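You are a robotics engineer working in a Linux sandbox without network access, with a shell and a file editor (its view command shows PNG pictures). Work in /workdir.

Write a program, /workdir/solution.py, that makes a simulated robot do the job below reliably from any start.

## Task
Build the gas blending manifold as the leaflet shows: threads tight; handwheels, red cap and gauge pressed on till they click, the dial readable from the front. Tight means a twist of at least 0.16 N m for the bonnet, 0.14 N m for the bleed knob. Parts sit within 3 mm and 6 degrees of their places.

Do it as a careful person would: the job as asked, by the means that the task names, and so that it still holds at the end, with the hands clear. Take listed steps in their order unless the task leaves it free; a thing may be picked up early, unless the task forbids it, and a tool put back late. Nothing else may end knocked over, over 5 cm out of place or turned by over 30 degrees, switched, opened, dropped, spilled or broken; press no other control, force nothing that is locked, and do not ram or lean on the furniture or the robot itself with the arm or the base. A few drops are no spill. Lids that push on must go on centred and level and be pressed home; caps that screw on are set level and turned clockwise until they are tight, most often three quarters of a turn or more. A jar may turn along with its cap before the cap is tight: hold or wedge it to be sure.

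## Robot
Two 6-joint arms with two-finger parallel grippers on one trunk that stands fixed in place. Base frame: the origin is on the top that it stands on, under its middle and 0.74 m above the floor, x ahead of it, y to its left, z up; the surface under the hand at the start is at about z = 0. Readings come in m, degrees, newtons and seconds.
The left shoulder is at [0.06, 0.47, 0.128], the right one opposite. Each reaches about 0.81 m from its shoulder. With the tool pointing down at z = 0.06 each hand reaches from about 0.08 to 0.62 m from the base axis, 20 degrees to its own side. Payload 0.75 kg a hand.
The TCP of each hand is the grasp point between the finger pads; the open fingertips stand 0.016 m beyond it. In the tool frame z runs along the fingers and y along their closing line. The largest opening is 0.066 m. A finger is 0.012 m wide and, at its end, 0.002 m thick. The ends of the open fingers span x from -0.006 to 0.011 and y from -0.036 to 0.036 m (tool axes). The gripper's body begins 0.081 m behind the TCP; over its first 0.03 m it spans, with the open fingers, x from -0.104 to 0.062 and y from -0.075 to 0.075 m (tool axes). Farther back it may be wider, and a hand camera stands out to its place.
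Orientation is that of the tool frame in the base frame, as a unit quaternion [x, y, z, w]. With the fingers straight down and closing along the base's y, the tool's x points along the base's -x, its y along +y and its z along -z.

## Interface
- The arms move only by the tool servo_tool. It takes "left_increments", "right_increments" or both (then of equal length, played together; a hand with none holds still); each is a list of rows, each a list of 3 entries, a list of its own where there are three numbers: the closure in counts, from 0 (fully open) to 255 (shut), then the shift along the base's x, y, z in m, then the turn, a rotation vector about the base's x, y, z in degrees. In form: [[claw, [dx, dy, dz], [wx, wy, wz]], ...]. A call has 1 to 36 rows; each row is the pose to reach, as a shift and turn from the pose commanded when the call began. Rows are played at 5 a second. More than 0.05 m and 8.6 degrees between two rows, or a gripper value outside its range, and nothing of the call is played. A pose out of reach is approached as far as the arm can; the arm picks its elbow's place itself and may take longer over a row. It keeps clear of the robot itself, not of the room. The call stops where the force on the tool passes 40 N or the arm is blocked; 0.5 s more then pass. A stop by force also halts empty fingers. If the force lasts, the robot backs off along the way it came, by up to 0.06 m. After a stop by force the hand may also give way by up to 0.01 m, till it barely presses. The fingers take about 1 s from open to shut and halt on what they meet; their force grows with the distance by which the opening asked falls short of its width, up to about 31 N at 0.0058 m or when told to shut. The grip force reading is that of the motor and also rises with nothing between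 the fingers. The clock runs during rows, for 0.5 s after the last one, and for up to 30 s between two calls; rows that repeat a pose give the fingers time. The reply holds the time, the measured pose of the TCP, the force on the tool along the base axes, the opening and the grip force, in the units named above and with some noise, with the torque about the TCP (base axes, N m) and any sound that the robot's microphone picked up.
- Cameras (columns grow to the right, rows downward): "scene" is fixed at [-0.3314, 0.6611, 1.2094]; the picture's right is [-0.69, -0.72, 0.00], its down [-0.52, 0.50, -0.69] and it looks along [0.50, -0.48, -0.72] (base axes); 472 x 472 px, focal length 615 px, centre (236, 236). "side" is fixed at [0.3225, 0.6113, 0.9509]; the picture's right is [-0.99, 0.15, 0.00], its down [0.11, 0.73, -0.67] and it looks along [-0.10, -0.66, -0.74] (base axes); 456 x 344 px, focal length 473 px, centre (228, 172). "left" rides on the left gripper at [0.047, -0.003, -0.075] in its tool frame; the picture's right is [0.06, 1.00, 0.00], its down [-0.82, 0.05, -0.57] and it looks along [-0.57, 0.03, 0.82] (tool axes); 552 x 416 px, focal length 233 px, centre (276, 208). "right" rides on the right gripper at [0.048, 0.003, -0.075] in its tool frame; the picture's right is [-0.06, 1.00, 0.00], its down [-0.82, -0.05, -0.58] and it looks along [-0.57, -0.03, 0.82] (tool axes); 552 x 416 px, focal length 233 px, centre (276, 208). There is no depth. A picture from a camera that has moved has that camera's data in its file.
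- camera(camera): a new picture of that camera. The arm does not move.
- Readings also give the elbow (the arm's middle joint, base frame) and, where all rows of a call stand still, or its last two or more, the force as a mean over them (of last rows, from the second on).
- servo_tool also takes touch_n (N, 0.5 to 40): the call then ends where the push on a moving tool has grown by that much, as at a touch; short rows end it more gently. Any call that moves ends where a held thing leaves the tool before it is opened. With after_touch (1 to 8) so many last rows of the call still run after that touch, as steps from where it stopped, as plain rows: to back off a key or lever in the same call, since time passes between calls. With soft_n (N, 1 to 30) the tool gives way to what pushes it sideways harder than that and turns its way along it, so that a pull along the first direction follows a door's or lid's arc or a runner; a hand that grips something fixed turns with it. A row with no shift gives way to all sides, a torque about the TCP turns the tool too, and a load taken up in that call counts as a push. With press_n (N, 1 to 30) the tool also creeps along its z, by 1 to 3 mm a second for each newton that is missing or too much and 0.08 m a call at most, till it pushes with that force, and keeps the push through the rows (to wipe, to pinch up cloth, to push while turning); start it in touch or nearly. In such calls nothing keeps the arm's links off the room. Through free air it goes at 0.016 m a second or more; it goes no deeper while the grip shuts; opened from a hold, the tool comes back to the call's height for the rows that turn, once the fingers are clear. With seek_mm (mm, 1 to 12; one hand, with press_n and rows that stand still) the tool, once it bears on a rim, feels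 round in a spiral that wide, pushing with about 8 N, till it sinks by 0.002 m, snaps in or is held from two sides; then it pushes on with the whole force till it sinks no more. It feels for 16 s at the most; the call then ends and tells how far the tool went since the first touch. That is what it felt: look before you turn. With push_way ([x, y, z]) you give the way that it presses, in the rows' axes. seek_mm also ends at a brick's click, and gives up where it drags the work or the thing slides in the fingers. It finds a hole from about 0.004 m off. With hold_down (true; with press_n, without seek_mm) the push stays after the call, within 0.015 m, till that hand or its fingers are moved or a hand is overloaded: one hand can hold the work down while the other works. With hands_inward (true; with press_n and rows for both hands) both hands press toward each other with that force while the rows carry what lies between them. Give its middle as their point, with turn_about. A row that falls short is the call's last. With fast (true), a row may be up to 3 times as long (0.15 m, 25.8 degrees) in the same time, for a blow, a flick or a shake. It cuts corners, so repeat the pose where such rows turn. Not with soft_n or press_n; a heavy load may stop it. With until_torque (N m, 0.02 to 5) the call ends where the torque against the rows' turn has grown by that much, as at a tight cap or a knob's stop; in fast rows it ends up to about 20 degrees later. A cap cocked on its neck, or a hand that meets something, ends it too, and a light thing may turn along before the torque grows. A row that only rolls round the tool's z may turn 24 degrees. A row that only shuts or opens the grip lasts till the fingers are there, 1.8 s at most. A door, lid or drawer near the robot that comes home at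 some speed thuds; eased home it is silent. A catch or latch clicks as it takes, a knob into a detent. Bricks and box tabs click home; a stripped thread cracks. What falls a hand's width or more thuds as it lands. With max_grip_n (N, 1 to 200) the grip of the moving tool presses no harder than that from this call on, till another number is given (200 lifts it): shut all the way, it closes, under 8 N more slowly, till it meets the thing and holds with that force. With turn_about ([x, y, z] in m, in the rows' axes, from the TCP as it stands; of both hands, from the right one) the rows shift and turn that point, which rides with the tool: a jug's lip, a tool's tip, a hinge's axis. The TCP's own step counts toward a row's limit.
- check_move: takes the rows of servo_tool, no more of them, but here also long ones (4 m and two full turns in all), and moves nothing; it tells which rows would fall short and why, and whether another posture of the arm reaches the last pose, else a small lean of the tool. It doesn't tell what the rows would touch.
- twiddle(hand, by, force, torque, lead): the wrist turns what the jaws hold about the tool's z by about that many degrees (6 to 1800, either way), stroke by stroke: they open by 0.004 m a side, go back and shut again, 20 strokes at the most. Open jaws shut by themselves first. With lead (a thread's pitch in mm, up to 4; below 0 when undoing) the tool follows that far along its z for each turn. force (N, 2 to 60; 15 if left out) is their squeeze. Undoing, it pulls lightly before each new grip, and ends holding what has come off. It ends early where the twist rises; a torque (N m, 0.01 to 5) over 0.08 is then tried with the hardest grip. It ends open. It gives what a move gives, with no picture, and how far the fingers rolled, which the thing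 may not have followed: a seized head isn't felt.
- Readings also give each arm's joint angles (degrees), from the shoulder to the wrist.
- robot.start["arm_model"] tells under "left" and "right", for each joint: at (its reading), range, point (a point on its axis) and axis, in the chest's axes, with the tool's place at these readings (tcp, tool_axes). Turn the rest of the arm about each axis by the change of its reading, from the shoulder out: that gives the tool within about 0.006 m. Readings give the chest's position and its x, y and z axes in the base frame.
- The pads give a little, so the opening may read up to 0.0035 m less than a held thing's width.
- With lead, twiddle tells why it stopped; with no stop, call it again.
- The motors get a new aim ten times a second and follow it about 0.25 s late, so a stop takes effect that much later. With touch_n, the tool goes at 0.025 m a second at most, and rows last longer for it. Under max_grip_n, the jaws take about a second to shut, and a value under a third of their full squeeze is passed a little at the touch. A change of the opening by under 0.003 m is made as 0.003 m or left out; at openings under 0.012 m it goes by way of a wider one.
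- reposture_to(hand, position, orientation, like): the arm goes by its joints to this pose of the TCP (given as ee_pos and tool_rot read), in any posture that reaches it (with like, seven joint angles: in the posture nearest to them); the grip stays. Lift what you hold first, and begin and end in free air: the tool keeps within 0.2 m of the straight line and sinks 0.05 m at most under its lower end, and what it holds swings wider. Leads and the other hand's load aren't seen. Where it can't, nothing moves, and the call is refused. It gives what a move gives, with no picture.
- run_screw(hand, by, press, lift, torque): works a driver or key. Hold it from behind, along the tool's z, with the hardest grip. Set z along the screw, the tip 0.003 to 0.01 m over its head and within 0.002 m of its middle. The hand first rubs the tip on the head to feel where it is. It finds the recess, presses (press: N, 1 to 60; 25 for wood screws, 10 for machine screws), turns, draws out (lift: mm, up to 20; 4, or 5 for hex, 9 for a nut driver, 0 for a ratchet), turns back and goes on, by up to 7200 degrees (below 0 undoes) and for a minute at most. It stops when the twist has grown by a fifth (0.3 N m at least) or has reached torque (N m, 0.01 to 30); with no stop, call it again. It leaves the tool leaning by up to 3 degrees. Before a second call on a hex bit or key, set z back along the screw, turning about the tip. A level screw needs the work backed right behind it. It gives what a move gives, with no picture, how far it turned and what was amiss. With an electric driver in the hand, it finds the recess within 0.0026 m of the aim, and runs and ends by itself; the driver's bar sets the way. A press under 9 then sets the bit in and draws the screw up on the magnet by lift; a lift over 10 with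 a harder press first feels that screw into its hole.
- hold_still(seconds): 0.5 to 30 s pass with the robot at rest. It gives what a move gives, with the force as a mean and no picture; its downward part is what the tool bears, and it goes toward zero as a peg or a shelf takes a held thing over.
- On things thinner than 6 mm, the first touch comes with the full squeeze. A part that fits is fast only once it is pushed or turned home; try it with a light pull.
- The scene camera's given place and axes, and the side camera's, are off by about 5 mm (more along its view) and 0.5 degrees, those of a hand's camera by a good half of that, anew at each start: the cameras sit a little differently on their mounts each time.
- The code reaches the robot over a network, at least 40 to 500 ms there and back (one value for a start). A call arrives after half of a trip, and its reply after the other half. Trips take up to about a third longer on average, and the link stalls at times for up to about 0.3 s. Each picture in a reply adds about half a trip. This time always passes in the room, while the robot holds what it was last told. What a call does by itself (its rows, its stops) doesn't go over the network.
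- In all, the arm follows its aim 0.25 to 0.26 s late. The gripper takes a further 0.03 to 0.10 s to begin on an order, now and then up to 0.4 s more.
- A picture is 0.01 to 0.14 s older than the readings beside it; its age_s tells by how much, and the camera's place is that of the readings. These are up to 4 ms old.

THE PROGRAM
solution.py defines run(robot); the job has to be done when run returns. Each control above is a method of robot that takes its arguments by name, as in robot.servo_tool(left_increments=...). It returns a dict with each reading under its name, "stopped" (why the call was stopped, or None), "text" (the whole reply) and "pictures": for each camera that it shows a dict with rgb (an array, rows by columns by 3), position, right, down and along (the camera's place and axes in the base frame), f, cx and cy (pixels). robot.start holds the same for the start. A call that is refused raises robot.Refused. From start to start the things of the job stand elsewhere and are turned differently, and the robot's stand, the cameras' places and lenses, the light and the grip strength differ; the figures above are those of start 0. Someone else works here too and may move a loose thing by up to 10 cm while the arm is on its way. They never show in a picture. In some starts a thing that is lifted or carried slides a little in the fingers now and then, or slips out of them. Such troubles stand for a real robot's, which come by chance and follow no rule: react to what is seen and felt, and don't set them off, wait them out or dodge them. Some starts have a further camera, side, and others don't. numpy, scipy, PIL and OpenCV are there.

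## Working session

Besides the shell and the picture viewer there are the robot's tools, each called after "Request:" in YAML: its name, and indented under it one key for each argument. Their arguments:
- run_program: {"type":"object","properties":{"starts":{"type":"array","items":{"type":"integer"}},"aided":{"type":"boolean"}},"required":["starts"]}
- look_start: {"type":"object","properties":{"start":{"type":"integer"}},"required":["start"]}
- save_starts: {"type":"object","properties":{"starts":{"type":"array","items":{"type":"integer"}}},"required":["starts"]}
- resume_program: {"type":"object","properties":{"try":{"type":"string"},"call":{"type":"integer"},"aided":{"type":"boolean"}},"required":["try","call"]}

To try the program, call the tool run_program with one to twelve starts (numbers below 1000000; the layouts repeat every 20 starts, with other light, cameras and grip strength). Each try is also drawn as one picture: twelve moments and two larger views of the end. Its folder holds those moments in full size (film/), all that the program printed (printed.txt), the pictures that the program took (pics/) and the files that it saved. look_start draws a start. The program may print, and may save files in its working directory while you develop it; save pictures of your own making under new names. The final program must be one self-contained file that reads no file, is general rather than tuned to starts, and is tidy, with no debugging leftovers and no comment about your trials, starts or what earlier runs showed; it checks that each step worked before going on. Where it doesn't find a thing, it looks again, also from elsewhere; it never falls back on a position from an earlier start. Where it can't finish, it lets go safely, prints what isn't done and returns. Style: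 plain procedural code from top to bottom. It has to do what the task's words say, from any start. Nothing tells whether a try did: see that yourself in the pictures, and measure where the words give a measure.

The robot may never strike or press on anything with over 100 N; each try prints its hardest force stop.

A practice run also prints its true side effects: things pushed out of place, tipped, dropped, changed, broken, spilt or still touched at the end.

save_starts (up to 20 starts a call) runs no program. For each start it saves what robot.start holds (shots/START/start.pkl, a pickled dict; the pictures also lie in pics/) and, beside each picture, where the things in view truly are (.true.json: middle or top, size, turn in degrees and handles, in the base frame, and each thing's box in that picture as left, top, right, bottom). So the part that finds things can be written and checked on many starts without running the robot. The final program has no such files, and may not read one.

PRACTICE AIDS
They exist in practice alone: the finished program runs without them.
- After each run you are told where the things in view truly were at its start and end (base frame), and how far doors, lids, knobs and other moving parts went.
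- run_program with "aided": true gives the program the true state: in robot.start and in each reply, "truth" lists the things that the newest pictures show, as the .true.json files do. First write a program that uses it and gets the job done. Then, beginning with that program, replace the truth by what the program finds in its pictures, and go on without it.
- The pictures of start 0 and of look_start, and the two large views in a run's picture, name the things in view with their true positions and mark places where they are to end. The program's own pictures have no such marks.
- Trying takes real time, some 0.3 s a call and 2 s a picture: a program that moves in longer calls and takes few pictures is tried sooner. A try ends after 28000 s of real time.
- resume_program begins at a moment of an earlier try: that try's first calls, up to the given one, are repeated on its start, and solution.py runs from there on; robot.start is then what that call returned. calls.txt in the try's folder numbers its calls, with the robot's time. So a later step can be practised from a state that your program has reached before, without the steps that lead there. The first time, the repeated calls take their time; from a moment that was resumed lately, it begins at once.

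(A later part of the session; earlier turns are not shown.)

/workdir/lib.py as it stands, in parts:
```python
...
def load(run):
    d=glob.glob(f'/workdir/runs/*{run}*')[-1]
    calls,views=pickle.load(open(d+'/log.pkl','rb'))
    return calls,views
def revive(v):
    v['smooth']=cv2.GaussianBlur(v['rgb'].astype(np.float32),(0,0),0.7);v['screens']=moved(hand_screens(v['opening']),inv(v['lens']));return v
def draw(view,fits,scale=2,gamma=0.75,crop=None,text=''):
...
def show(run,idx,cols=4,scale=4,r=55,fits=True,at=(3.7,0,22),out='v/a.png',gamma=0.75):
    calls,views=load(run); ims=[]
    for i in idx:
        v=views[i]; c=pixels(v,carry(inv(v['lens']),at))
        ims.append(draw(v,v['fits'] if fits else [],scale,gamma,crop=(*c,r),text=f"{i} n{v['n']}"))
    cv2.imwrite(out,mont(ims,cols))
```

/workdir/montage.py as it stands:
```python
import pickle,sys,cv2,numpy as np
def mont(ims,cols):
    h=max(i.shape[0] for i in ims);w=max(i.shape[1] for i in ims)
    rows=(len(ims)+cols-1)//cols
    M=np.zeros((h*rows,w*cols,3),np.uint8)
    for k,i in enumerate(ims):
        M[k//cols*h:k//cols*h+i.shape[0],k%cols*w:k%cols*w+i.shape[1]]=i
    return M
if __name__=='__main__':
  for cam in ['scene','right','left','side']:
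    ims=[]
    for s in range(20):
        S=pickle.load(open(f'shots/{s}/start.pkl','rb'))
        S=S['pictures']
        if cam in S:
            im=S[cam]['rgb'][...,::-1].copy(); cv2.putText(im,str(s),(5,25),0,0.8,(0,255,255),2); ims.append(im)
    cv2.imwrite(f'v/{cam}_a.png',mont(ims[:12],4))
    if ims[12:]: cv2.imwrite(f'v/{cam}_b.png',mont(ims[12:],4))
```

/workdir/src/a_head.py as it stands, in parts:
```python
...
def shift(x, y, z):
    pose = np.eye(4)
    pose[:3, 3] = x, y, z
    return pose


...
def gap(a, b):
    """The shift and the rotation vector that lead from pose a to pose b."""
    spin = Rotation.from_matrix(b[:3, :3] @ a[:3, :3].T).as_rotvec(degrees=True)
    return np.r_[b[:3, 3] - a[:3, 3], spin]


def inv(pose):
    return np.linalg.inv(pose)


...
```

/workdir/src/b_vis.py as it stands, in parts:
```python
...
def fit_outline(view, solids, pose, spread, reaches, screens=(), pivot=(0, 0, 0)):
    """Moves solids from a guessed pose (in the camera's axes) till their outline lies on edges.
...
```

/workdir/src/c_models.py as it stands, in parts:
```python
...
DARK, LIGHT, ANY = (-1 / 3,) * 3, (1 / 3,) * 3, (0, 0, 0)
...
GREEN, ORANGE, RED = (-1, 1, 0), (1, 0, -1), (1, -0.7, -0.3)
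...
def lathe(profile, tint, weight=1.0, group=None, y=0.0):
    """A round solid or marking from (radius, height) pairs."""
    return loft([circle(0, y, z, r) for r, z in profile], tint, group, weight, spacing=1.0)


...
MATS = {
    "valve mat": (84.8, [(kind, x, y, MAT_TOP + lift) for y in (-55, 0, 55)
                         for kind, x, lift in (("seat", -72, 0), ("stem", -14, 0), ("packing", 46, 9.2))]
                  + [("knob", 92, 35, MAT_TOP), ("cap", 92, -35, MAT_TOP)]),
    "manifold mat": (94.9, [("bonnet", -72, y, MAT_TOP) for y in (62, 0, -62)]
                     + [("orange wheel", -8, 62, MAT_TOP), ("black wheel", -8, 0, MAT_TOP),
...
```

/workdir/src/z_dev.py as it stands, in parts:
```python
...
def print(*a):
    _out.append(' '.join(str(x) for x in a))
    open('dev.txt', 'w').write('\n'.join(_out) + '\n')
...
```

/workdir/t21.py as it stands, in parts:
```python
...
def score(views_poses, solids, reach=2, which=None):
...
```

Request:
run_program:
  starts: [1,2,3]
  aided: true

```text
start 1: the program ran to its end; ended at 88 s after 53 calls; force stops 0; side effects: none; picture: runs/020_start1/film.png
truly, at the start (base frame, m): manifold block middle [0.302, -0.249, 0.033], turned -86.0 degrees; valve seat middle [0.248, 0.1, 0.017], turned -90.0 degrees; valve stem middle [0.306, 0.1, 0.024], turned -90.0 degrees; stem packing middle [0.366, 0.1, 0.02], turned -90.0 degrees; valve seat middle [0.248, 0.045, 0.017], turned -90.0 degrees; valve stem middle [0.306, 0.045, 0.024], turned -90.0 degrees; stem packing middle [0.366, 0.045, 0.02], turned -90.0 degrees; valve seat middle [0.248, -0.01, 0.017], turned -90.0 degrees; valve stem middle [0.306, -0.01, 0.024], turned -90.0 degrees; stem packing middle [0.366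, -0.01, 0.02], turned -90.0 degrees; bonnet middle [0.248, -0.473, 0.025], turned -90.0 degrees; black handwheel middle [0.312, -0.535, 0.018], turned -90.0 degrees; bonnet middle [0.248, -0.535, 0.025], turned -90.0 degrees; green handwheel middle [0.312, -0.597, 0.018], turned -90.0 degrees; bonnet middle [0.248, -0.597, 0.025], turned -90.0 degrees; orange handwheel middle [0.312, -0.473, 0.018], turned -90.0 degrees
truly, at the end (base frame, m): manifold block middle [0.302, -0.249, 0.033], turned -86.0 degrees; valve seat middle [0.248, 0.1, 0.017], turned -90.0 degrees; valve stem middle [0.306, 0.1, 0.024], turned -90.0 degrees; stem packing middle [0.366, 0.1, 0.02], turned -90.0 degrees; valve seat middle [0.248, 0.045, 0.017], turned -90.0 degrees; valve stem middle [0.306, 0.045, 0.024], turned -90.0 degrees; stem packing middle [0.366, 0.045, 0.02], turned -90.0 degrees; valve seat middle [0.248, -0.01, 0.017], turned -90.0 degrees; valve stem middle [0.306, -0.01, 0.024], turned -90.0 degrees; stem packing middle [0.366, -0.01, 0.02], turned -90.0 degrees; bonnet middle [0.248, -0.473, 0.025], turned -90.0 degrees; black handwheel middle [0.312, -0.535, 0.018], turned -90.0 degrees; bonnet middle [0.248, -0.535, 0.025], turned -90.0 degrees; green handwheel middle [0.312, -0.597, 0.018], turned -90.0 degrees; bonnet middle [0.248, -0.597, 0.025], turned -90.0 degrees; orange handwheel middle [0.312, -0.473, 0.018], turned -90.0 degrees
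[53 v13] [] real time 132

start 2: the program ran to its end; ended at 107 s after 84 calls; force stops 0; side effects: none; picture: runs/020_start2/film.png
truly, at the start (base frame, m): manifold block middle [0.294, -0.24, 0.033], turned -94.0 degrees; valve seat middle [0.248, 0.1, 0.017], turned -90.0 degrees; valve stem middle [0.306, 0.1, 0.024], turned -90.0 degrees; stem packing middle [0.366, 0.1, 0.02], turned -90.0 degrees; valve seat middle [0.248, 0.045, 0.017], turned -90.0 degrees; valve stem middle [0.306, 0.045, 0.024], turned -90.0 degrees; stem packing middle [0.366, 0.045, 0.02], turned -90.0 degrees; valve seat middle [0.248, -0.01, 0.017], turned -90.0 degrees; valve stem middle [0.306, -0.01, 0.024], turned -90.0 degrees; stem packing middle [0.366, -0.01, 0.02], turned -90.0 degrees; bonnet middle [0.248, -0.473, 0.025], turned -90.0 degrees; black handwheel middle [0.312, -0.535, 0.018], turned -90.0 degrees; bonnet middle [0.248, -0.535, 0.025], turned -90.0 degrees; green handwheel middle [0.312, -0.597, 0.018], turned -90.0 degrees; bonnet middle [0.248, -0.597, 0.025], turned -90.0 degrees; orange handwheel middle [0.312, -0.473, 0.018], turned -90.0 degrees
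truly, at the end (base frame, m): manifold block middle [0.294, -0.24, 0.033], turned -94.0 degrees; valve seat middle [0.248, 0.1, 0.017], turned -90.0 degrees; valve stem middle [0.306, 0.1, 0.024], turned -90.0 degrees; stem packing middle [0.366, 0.1, 0.02], turned -90.0 degrees; valve seat middle [0.248, 0.045, 0.017], turned -90.0 degrees; valve stem middle [0.306, 0.045, 0.024], turned -90.0 degrees; stem packing middle [0.366, 0.045, 0.02], turned -90.0 degrees; valve seat middle [0.248, -0.01, 0.017], turned -90.0 degrees; valve stem middle [0.306, -0.01, 0.024], turned -90.0 degrees; stem packing middle [0.366, -0.01, 0.02], turned -90.0 degrees; bonnet middle [0.248, -0.473, 0.025], turned -90.0 degrees; black handwheel middle [0.312, -0.535, 0.018], turned -90.0 degrees; bonnet middle [0.248, -0.535, 0.025], turned -90.0 degrees; green handwheel middle [0.312, -0.597, 0.018], turned -90.0 degrees; bonnet middle [0.248, -0.597, 0.025], turned -90.0 degrees; orange handwheel middle [0.312, -0.473, 0.018], turned -90.0 degrees
[84 v19] [] real time 187

start 3: the program ran to its end; ended at 109 s after 89 calls; force stops 0; side effects: none; picture: runs/020_start3/film.png
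truly, at the start (base frame, m): manifold block middle [0.316, -0.244, 0.033], turned -77.0 degrees; valve seat middle [0.248, 0.1, 0.017], turned -90.0 degrees; valve stem middle [0.306, 0.1, 0.024], turned -90.0 degrees; stem packing middle [0.366, 0.1, 0.02], turned -90.0 degrees; valve seat middle [0.248, 0.045, 0.017], turned -90.0 degrees; valve stem middle [0.306, 0.045, 0.024], turned -90.0 degrees; stem packing middle [0.366, 0.045, 0.02], turned -90.0 degrees; valve seat middle [0.248, -0.01, 0.017], turned -90.0 degrees; valve stem middle [0.306, -0.01, 0.024], turned -90.0 degrees; stem packing middle [0.366, -0.01, 0.02], turned -90.0 degrees; bonnet middle [0.248, -0.473, 0.025], turned -90.0 degrees; black handwheel middle [0.312, -0.535, 0.018], turned -90.0 degrees; bonnet middle [0.248, -0.535, 0.025], turned -90.0 degrees; green handwheel middle [0.312, -0.597, 0.018], turned -90.0 degrees; bonnet middle [0.248, -0.597, 0.025], turned -90.0 degrees; orange handwheel middle [0.312, -0.473, 0.018], turned -90.0 degrees
truly, at the end (base frame, m): manifold block middle [0.315, -0.244, 0.033], turned -78.0 degrees; valve seat middle [0.248, 0.1, 0.017], turned -90.0 degrees; valve stem middle [0.306, 0.1, 0.024], turned -90.0 degrees; stem packing middle [0.366, 0.1, 0.02], turned -90.0 degrees; valve seat middle [0.248, 0.045, 0.017], turned -90.0 degrees; valve stem middle [0.306, 0.045, 0.024], turned -90.0 degrees; stem packing middle [0.366, 0.045, 0.02], turned -90.0 degrees; valve seat middle [0.248, -0.01, 0.017], turned -90.0 degrees; valve stem middle [0.306, -0.01, 0.024], turned -90.0 degrees; stem packing middle [0.366, -0.01, 0.02], turned -90.0 degrees; bonnet middle [0.249, -0.473, 0.025], turned -90.0 degrees; black handwheel middle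 [0.313, -0.535, 0.018], turned -90.0 degrees; bonnet middle [0.249, -0.535, 0.025], turned -90.0 degrees; green handwheel middle [0.313, -0.597, 0.018], turned -90.0 degrees; bonnet middle [0.249, -0.597, 0.025], turned -90.0 degrees; orange handwheel middle [0.313, -0.473, 0.018], turned -90.0 degrees
[89 v19] [] real time 193
```

```bash
cd /workdir && cut -c1-170 runs/020_start1/dev.txt; cut -c1-170 runs/020_start3/dev.txt; grep -A25 "===== gauge" runs/020_start2/dev.txt | tail -12 | cut -c1-170
```

```text
[12 v5] ===== cap 143.0
[14 v6] sight valve mat 0.57/265 [-0.22 -1.51  0.44 -0.07 -0.17 -0.31]
[14 v6]   fit cap 0.00/69 [-0. -0. -0. -0.  0. -0.]
[14 v6] TROUBLE the cap is not where it was
[17 v6] []
[17 v6] ===== gauge -139.0
[19 v7] sight manifold mat 0.81/402 [ 1.28 -1.7   1.06  0.02 -0.37 -0.16]
[19 v7]   fit gauge 0.86/295 [-0.01  0.12 -0.03 -0.84  0.01 -0.  ]
[21 v8] sight manifold mat 0.81/314 [ 1.09 -1.44  1.47  0.01 -0.3  -0.01]
[21 v8]   fit gauge 0.74/293 [-0.03  0.07  0.01 -0.83 -0.07 -0.  ]
[24 v8] before close [-0.35  0.28  0.15  0.31  0.23  0.26]
[25] t=51.9 closed pos [ 379.08 -519.35   55.74] F [-1.35, 0.12, -0.48] M [-0.07, -0.17, 0.04] w 48.5 32.5 
[26 v9]   fit gauge 0.72/290 [ 0.29 -0.16  0.44 -0.38 -0.82 -0.  ]
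[26 v9] in hand [-0.9  -0.71  0.   -1.07  0.51 -0.07]
[27] t=55.7 lifted pos [ 380.52 -519.42  169.57] F [3.1, -0.5, -0.4] M [0.12, 0.1, -0.02] w 48.5 32.5 
[29 v10] sight block 0.87/380 [-0.81  0.05  0.56 -0.19 -0.34  0.08]
[29 v10]   fit gauge 0.72/292 [-0.1  -0.01  1.15 -0.05 -0.4  -0.  ]
[31 v11] sight block 0.88/439 [-0.86  0.09  0.5  -0.19 -0.22  0.06]
[31 v11]   fit gauge 0.67/292 [-0.09 -0.    1.15 -0.02 -0.42 -0.  ]
[35 v11]   down [ 0.63 -0.11 64.99] [1.6, 0.0, 2.6] 
[36 v11]   down [ 0.24  0.16 63.39] [1.2, -0.6, 3.3] 
[37 v11]   down [ 0.58 -0.75 61.37] [0.8, 0.0, 3.2] 
[38 v11]   down [ 0.19 -0.5  59.17] [0.7, -0.3, 2.3] 
[39 v11]   down [ 0.1  -0.55 57.07] [2.2, -0.2, 1.4] 
[40 v11]   down [ 0.15 -0.81 54.84] [2.1, 0.3, 3.1] 
[41 v11]   down [ 0.2  -0.71 52.66] [0.8, -0.5, 6.8] 
[42 v11]   down [ 0.21 -0.79 52.47] [-0.4, -1.7, 13.5] 
[43 v12] sight block 0.86/427 [-0.98 -1.29  1.51 -0.32 -0.29  0.01]
[44 v12]   push 8 [ 0.28 -0.8  52.42 -0.7   0.11 89.83] [2.71, 1.12, 11.92] 48.5 
[45 v12]   push 12 [ 0.16 -0.74 52.31 -0.69 -0.02 89.83] [2.73, 1.85, 12.62] 48.5 
[46 v12]   push 16 [-0.02 -0.68 52.18 -0.81 -0.14 89.82] [2.68, 0.66, 14.99] 48.5 
[47 v12]   push 20 [ 0.07 -0.49 52.18 -0.81 -0.14 89.82] [2.82, 0.73, 16.07] 48.5 
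[48 v12]   push 24 [-0.16 -0.6  51.4  -0.69 -0.14 89.81] [3.72, 1.22, 17.09] 48.5 heard: snap
[51 v13] sight block 0.84/824 [-1.16 -0.94  0.41 -0.04 -0.35 -0.08]
[51 v13]   fit gauge 0.73/295 [-0.28  0.44  0.79  0.67  1.32  0.  ]
[53 v13] []
[13 v5] ===== cap 143.0
[15 v6] sight valve mat 0.77/304 [-0.71 -0.62  0.02  0.07 -0.14 -0.12]
[15 v6]   fit cap 0.68/69 [-0.02  0.01  0.01 -0.04  0.07  0.  ]
[17 v7] sight valve mat 0.65/231 [-0.8  -1.27  0.14  0.1  -0.08 -0.12]
[17 v7]   fit cap 0.62/71 [-0.19  0.02  0.01 -0.03  0.02 -0.  ]
[22 v7] before close [ 0.37 -0.51 -0.85  0.24 -0.27  0.42]
[23] t=38.5 closed pos [413.3    6.94  34.2 ] F [-0.99, -1.37, -0.28] M [-0.06, 0.01, 0.02] w 12.6 32.9 
[24 v8]   fit cap 0.31/39 [ 0.62 -0.27  0.02 -0.15 -0.15  0.  ]
[24 v8] in hand [-0.18  1.1   0.8  -0.14  0.42 -0.39]
[25] t=41.5 lifted pos [415.34   8.32 145.1 ] F [0.8, 2.1, -1.1] M [-0.12, -0.02, 0.0] w 12.6 33.2 
[27 v9] sight block 0.95/124 [-0.67 -0.28  0.45  0.16  0.08  0.23]
[27 v9]   fit cap 0.47/38 [ 0.01 -0.12  0.89  0.07 -0.13  0.  ]
[29 v10] sight block 0.94/125 [-0.82 -0.43  0.4   0.13  0.11  0.13]
[29 v10]   fit cap 0.40/39 [-0.07 -0.33  0.8  -0.25 -0.14 -0.  ]
[34 v10]   down [-0.7  -0.69 63.86] [-0.6, -1.2, 3.4] 
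[35 v10]   down [-0.23  0.47 63.18] [-2.1, -1.9, 5.7] 
[36 v10]   down [-0.27  1.09 62.93] [-2.2, -0.3, 7.7] 
[37 v11] sight block 0.94/112 [-0.86 -0.62  0.3   0.13  0.13  0.1 ]
[38 v11]   push 8 [-2.65 -0.79 60.42  0.1   0.77 29.53] [1.07, 2.28, 2.08] 15.4 
[39 v11]   push 12 [-3.09 -1.16 59.33  0.35  1.3  29.23] [3.86, 6.72, 4.64] 15.4 
[40 v11]   push 16 [-5.35 -2.76 56.56  0.12  2.21 29.19] [4.7, 7.88, 5.72] 15.0 
[41 v11]   push 20 [-5.91 -3.26 56.12  0.16  2.3  28.58] [6.26, 10.14, 9.21] 15.0 
[42 v11]   push 24 [-6.5  -4.05 55.48  0.03  2.65 28.44] [7.02, 11.23, 14.13] 15.0 
[43 v11]   push 28 [-8.29 -5.42 54.54  0.04  3.27 28.09] [6.95, 11.52, 18.87] 15.4 
[44 v11]   push 32 [-11.07  -7.94  52.53  -0.27   4.14  27.51] [6.28, 11.33, 21.05] 15.4 
[45 v11]   push 36 [-19.51 -16.99  39.15  -2.38   6.12  27.76] [1.8, 6.0, 18.73] 15.0 
[46 v11]   push 40 [-19.91 -17.77  39.22  -2.48   6.48  27.52] [3.66, 7.02, 22.36] 15.0 
[46 v11] NO CLICK
[49 v12] sight block 0.75/235 [-0.73 -0.4   0.43  0.09 -0.03 -0.02]
[49 v12]   fit cap 0.00/0 [ 0.15 -0.75 -5.42  0.35  0.13  0.  ]
[51 v12] []
[51 v12] ===== gauge -139.0
[53 v13] sight manifold mat 0.81/385 [ 0.61 -0.78 -0.06  0.19 -0.14 -0.09]
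[53 v13]   fit gauge 0.84/295 [ 0.02  0.09 -0.   -0.85  0.15 -0.  ]
[55 v14] sight manifold mat 0.81/325 [ 0.31 -0.66  0.14  0.17  0.    0.04]
[55 v14]   fit gauge 0.79/293 [-0.    0.07  0.02 -0.86  0.05 -0.  ]
[60 v14] before close [ 0.84  0.79 -0.64 -0.04  0.24 -0.49]
[61] t=79.8 closed pos [ 394.34 -529.27   53.79] F [2.1, -0.53, 0.63] M [-0.04, 0.27, -0.01] w 48.6 33.2 
[62 v15]   fit gauge 0.75/286 [-0.14 -0.36  0.45 -0.06  2.28  0.  ]
[62 v15] in hand [-0.64  1.34  0.93  2.21 -0.1   0.38]
[63] t=83.0 lifted pos [ 394.94 -529.19  168.4 ] F [-2.8, -0.3, -5.0] M [0.05, -0.17, 0.02] w 48.6 33.0 
[65 v16] sight block 0.83/437 [-0.44 -0.26  0.27  0.   -0.11  0.12]
[65 v16]   fit gauge 0.75/286 [-0.1   0.01  0.84 -0.01 -0.18  0.  ]
[67 v17] sight block 0.82/484 [-0.08 -1.49  1.41 -0.11 -0.24  0.12]
[67 v17]   fit gauge 0.72/286 [-0.08  0.02  0.84  0.05 -0.24  0.  ]
[72 v17]   down [-0.38 -0.06 63.96] [0.6, -0.3, 2.1] 
[73 v17]   down [-0.37  0.04 62.56] [0.4, -0.3, 7.9] 
[74 v17]   down [-0.47  0.06 62.46] [-1.2, -0.4, 12.4] 
[75 v18] sight block 0.82/497 [-0.67 -0.28  0.27  0.02 -0.09  0.1 ]
[76 v18]   push 8 [-2.66 -0.35 60.14 -0.2   0.58 90.11] [2.88, 0.99, 0.9] 48.6 
[77 v18]   push 12 [-2.67 -0.26 59.32  0.04  0.61 90.27] [1.5, 0.09, 1.97] 48.6 
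[78 v18]   push 16 [-2.43 -0.12 58.91  0.16  0.63 90.2 ] [5.32, 1.27, 3.33] 48.6 
[79 v18]   push 20 [-2.4  -0.29 57.21  0.15  0.75 90.11] [6.52, 1.77, 3.82] 48.6 
[80 v18]   push 24 [-3.03 -0.43 54.48  0.37  1.04 90.26] [7.11, 2.43, 3.16] 48.6 
[81 v18]   push 28 [-2.97 -0.57 53.69  0.38  0.91 90.26] [10.21, 2.7, 5.13] 48.6 
[82 v18]   push 32 [-3.97 -0.55 52.37  0.48  1.18 90.1 ] [12.79, 3.81, 7.35] 48.6 
[83 v18]   push 36 [-4.12 -0.61 52.16  0.47  1.31 90.26] [9.34, 2.2, 9.32] 48.6 
[84 v18]   push 40 [-4.29 -0.57 51.85  0.59  1.32 90.18] [11.35, 3.69, 13.61] 48.3 
[84 v18] NO CLICK
[87 v19] sight block 0.81/852 [-2.18 -2.06  1.34  0.02 -0.37 -0.33]
[87 v19]   fit gauge 0.74/295 [-0.33  0.42  0.52  0.26  1.57  0.  ]
[89 v19] []
[67 v17]   down [-0.34 -0.92 64.98] [1.5, 0.8, 3.1] 
[68 v17]   down [ 0.13 -0.93 63.69] [-1.6, -1.3, 9.8] 
[69 v17]   down [ 0.14 -1.35 63.39] [-2.4, -2.1, 12.6] 
[70 v18] sight block 0.83/481 [ 0.76 -1.02  1.69 -0.12 -0.3   0.04]
[71 v18]   push 8 [-0.7  -1.61 62.08 -0.41  0.34 89.96] [1.87, 0.55, 2.83] 48.6 
[72 v18]   push 12 [-1.32 -2.14 59.77 -0.41  0.59 89.95] [1.31, 0.18, 3.18] 48.6 
[73 v18]   push 16 [-1.29 -2.13 59.37 -0.29  0.47 90.11] [3.64, 1.37, 2.88] 48.6 
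[74 v18]   push 20 [-1.29 -2.18 57.48 -0.31  0.34 90.27] [6.95, 1.53, 3.93] 48.6 
[75 v18]   push 24 [-1.36 -2.34 57.07 -0.3   0.47 90.27] [7.88, 2.44, 4.14] 48.6 
[76 v18]   push 28 [-1.83 -2.66 55.16 -0.17  0.85 89.94] [9.48, 1.94, 4.86] 48.6 
[77 v18]   push 32 [-1.83 -2.66 54.86 -0.17  0.85 89.94] [11.77, 3.15, 6.19] 48.6 
[78 v18]   push 36 [-1.84 -2.97 54.46 -0.04  0.97 89.93] [13.55, 3.32, 6.09] 48.6 
```

```bash
cd /workdir && python - <<'E'
from lib import *
ims=[]
c,v=load('020_start1'); ims+=[draw(v[4],v[4]['fits'][:1],1.6,text='s1 v4'),draw(v[6],v[6]['fits'],1.6,text='s1 v6')]
cv2.imwrite('v/b.png',mont(ims,2))
print([ (t['name'],t['centre'],t['tilt']) for cc in c[:17] for t in cc[2].get('truth',[]) if 'cap' in t['name']])
show('020_start3',[7,8,9,10,11,12],cols=3,scale=5,r=55)
E
```

```text
[]
```

View /workdir/v/b.png

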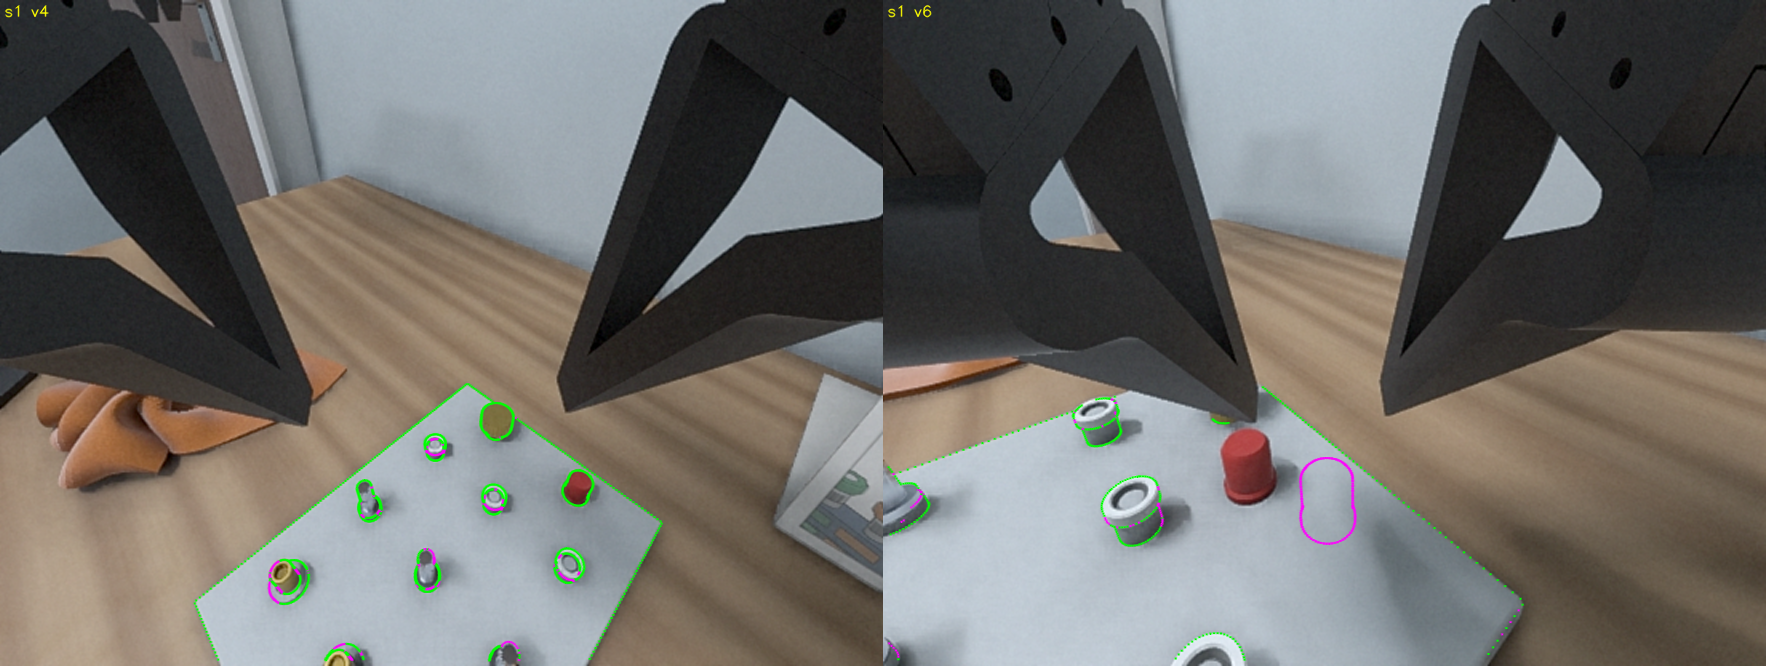

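View /workdir/v/a.png

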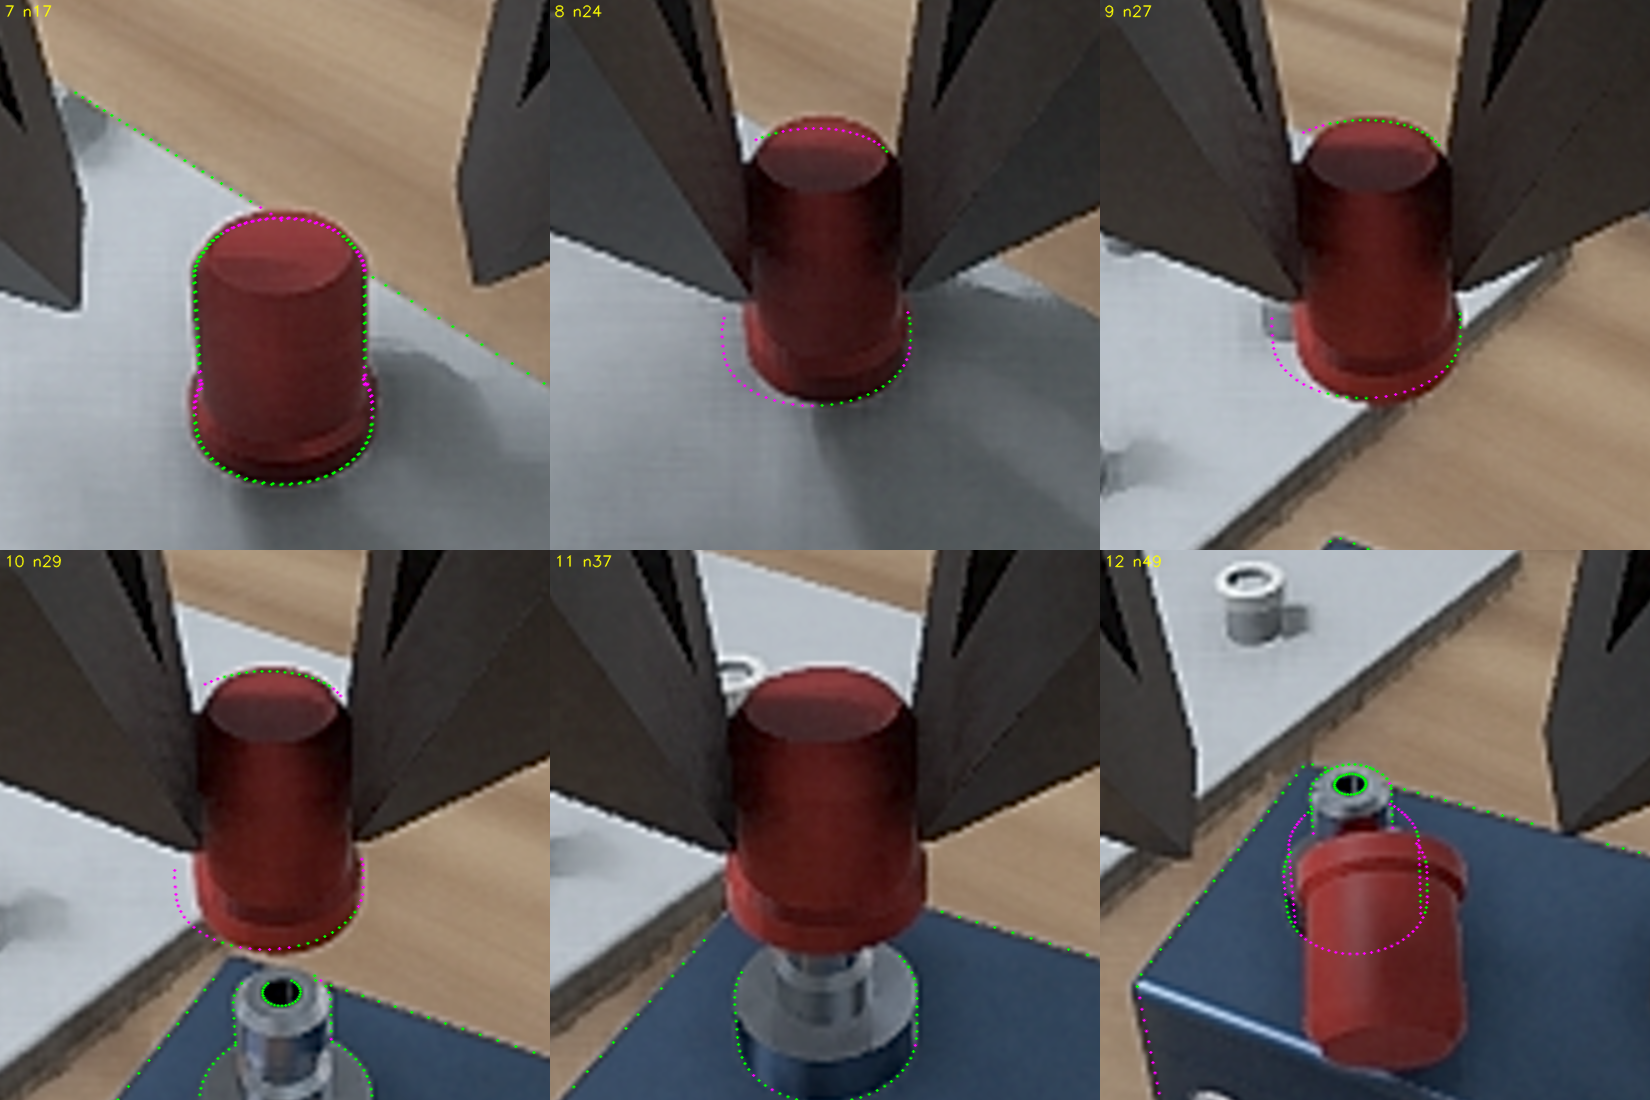

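```bash
cd /workdir && python - <<'E'
from lib import *
c,v=load('020_start3')
ims=[draw(v[i],v[i]['fits'],2,text=str(i))[200:,100:1000] for i in (14,16,17,19)]
cv2.imwrite('v/a.png',mont(ims,2))
E
```

```text
(no output)
```

View /workdir/v/a.png

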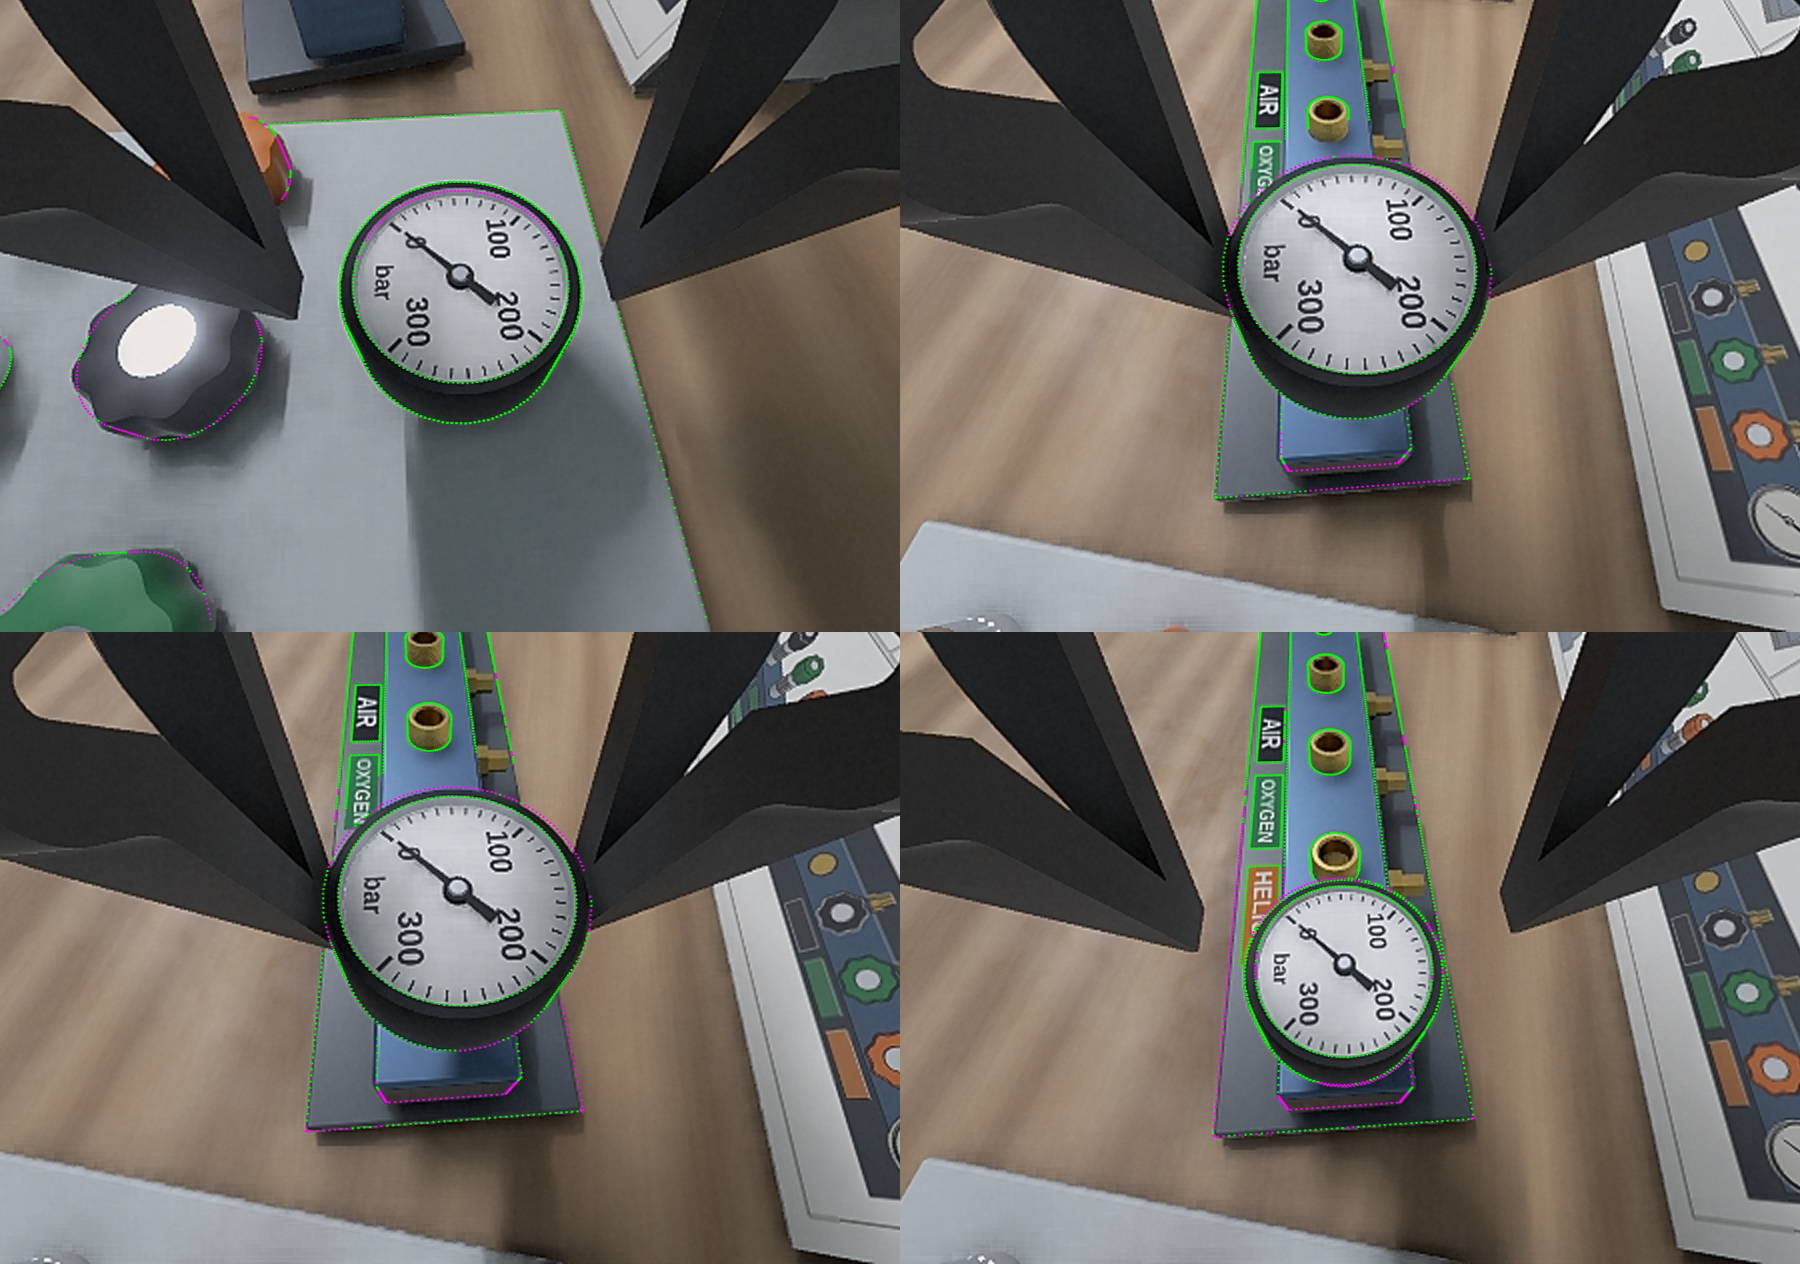

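```bash
cd /workdir && cat > t22.py <<'E'
from lib import *
exec(open('t21.py').read().split("data={")[0].split('\n',2)[2])
def collect(kind, idx):
    out=[]
    for run,ii,k in idx:
        c,vs=load(run)
        for i in ii:
            v=revive(vs[i]); 
            W=v['fits'][0]['pose']; kk,x,y,z=[p for p in MATS['valve mat'][1]+MATS['manifold mat'][1] if p[0]==kind][0]
            out.append((v,W@shift(x,y,z)))
    return out
def tune(kind,data,make,p0,spread):
    poses=[fit_outline(v,make(p0),P,spread,(3,2,2),v['screens'])['pose'] for v,P in data]
    p=np.array(p0,float)
    for it in range(4):
        d=[(v,P) for (v,_),P in zip(data,poses)]
        for j in range(len(p)):
            cand=p[j]+np.arange(-1.2,1.21,.1)*(1 if it<2 else .5)
            sc=[score(d,make(np.r_[p[:j],a,p[j+1:]])) for a in cand]
            p[j]=cand[np.argmax(sc)]
        fits=[fit_outline(v,make(p),P,spread,(3,2,2),v['screens']) for v,P in data]; poses=[f['pose'] for f in fits]
        print(kind,p,round(max(sc),2),np.round([f['share'] for f in fits],2))
    for (v,P),Q in zip(data,poses): print(gap(np.eye(4),inv(P)@Q))
if __name__=='__main__':
    d=collect('cap',[('020_start2',[6,7],0),('020_start3',[6,7],0),('018_start4',[16,17],0)])
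    tune('cap',d,lambda p:[lathe([(p[0],0),(p[0],p[1])],RED,1,0),lathe([(p[2],p[1]),(p[3],p[4]-1),(p[3]-p[5],p[4])],RED,1,0)],[8.6,3,7.7,7.6,19,1],(.3,.3,.02,.02,.02,.02))
    d=collect('gauge',[('020_start2',[13,14],0),('020_start3',[13,14],0),('020_start1',[7,8],0)])
    tune('gauge',d,lambda p:[lathe([(p[0],p[1]),(p[0],p[2])],DARK,1,0),lathe([(p[3],p[4])],LIGHT)],[24.7,24.8,44.7,22,44],(.3,.3,.02,.02,.02,.02))
E
python t22.py
```

```text
cap [ 8.7  4.2  7.9  7.4 18.8  0.9] 0.66 [0.86 0.86 0.83 0.89 0.73 0.71]
cap [ 8.7  4.   8.1  7.4 18.7  0.8] 0.69 [0.87 0.87 0.87 0.9  0.74 0.72]
cap [ 8.65  4.25  8.1   7.4  18.6   0.75] 0.7 [0.9  0.87 0.86 0.88 0.75 0.74]
cap [ 8.65  4.1   8.1   7.4  18.55  0.75] 0.7 [0.91 0.87 0.85 0.87 0.75 0.75]
[ 0.13 -0.02 -0.    0.   -0.    0.  ]
[ 0.04  0.14  0.   -0.    0.   -0.  ]
[ 0.16  0.    0.   -0.    0.    0.  ]
[ 0.04  0.2   0.   -0.    0.   -0.  ]
[-0.01 -0.09 -0.    0.   -0.    0.  ]
[-0.04 -0.02 -0.    0.   -0.    0.  ]
gauge [24.7 25.1 44.6 21.4 43.8] 0.81 [0.92 0.89 0.91 0.86 0.91 0.86]
gauge [24.7 25.2 44.6 21.4 43.8] 0.82 [0.92 0.89 0.91 0.86 0.91 0.86]
gauge [24.7  25.15 44.65 21.45 43.8 ] 0.82 [0.93 0.89 0.92 0.85 0.92 0.85]
gauge [24.7  25.2  44.65 21.45 43.8 ] 0.82 [0.93 0.88 0.92 0.85 0.92 0.85]
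[-0.02 -0.02  0.    0.   -0.   -0.  ]
[-0.03 -0.04 -0.   -0.   -0.   -0.  ]
[-0.01 -0.02  0.   -0.   -0.   -0.  ]
[-0.02 -0.04 -0.   -0.    0.    0.  ]
[-0.01  0.    0.    0.   -0.    0.  ]
[-0.03 -0.01 -0.   -0.   -0.    0.  ]
```

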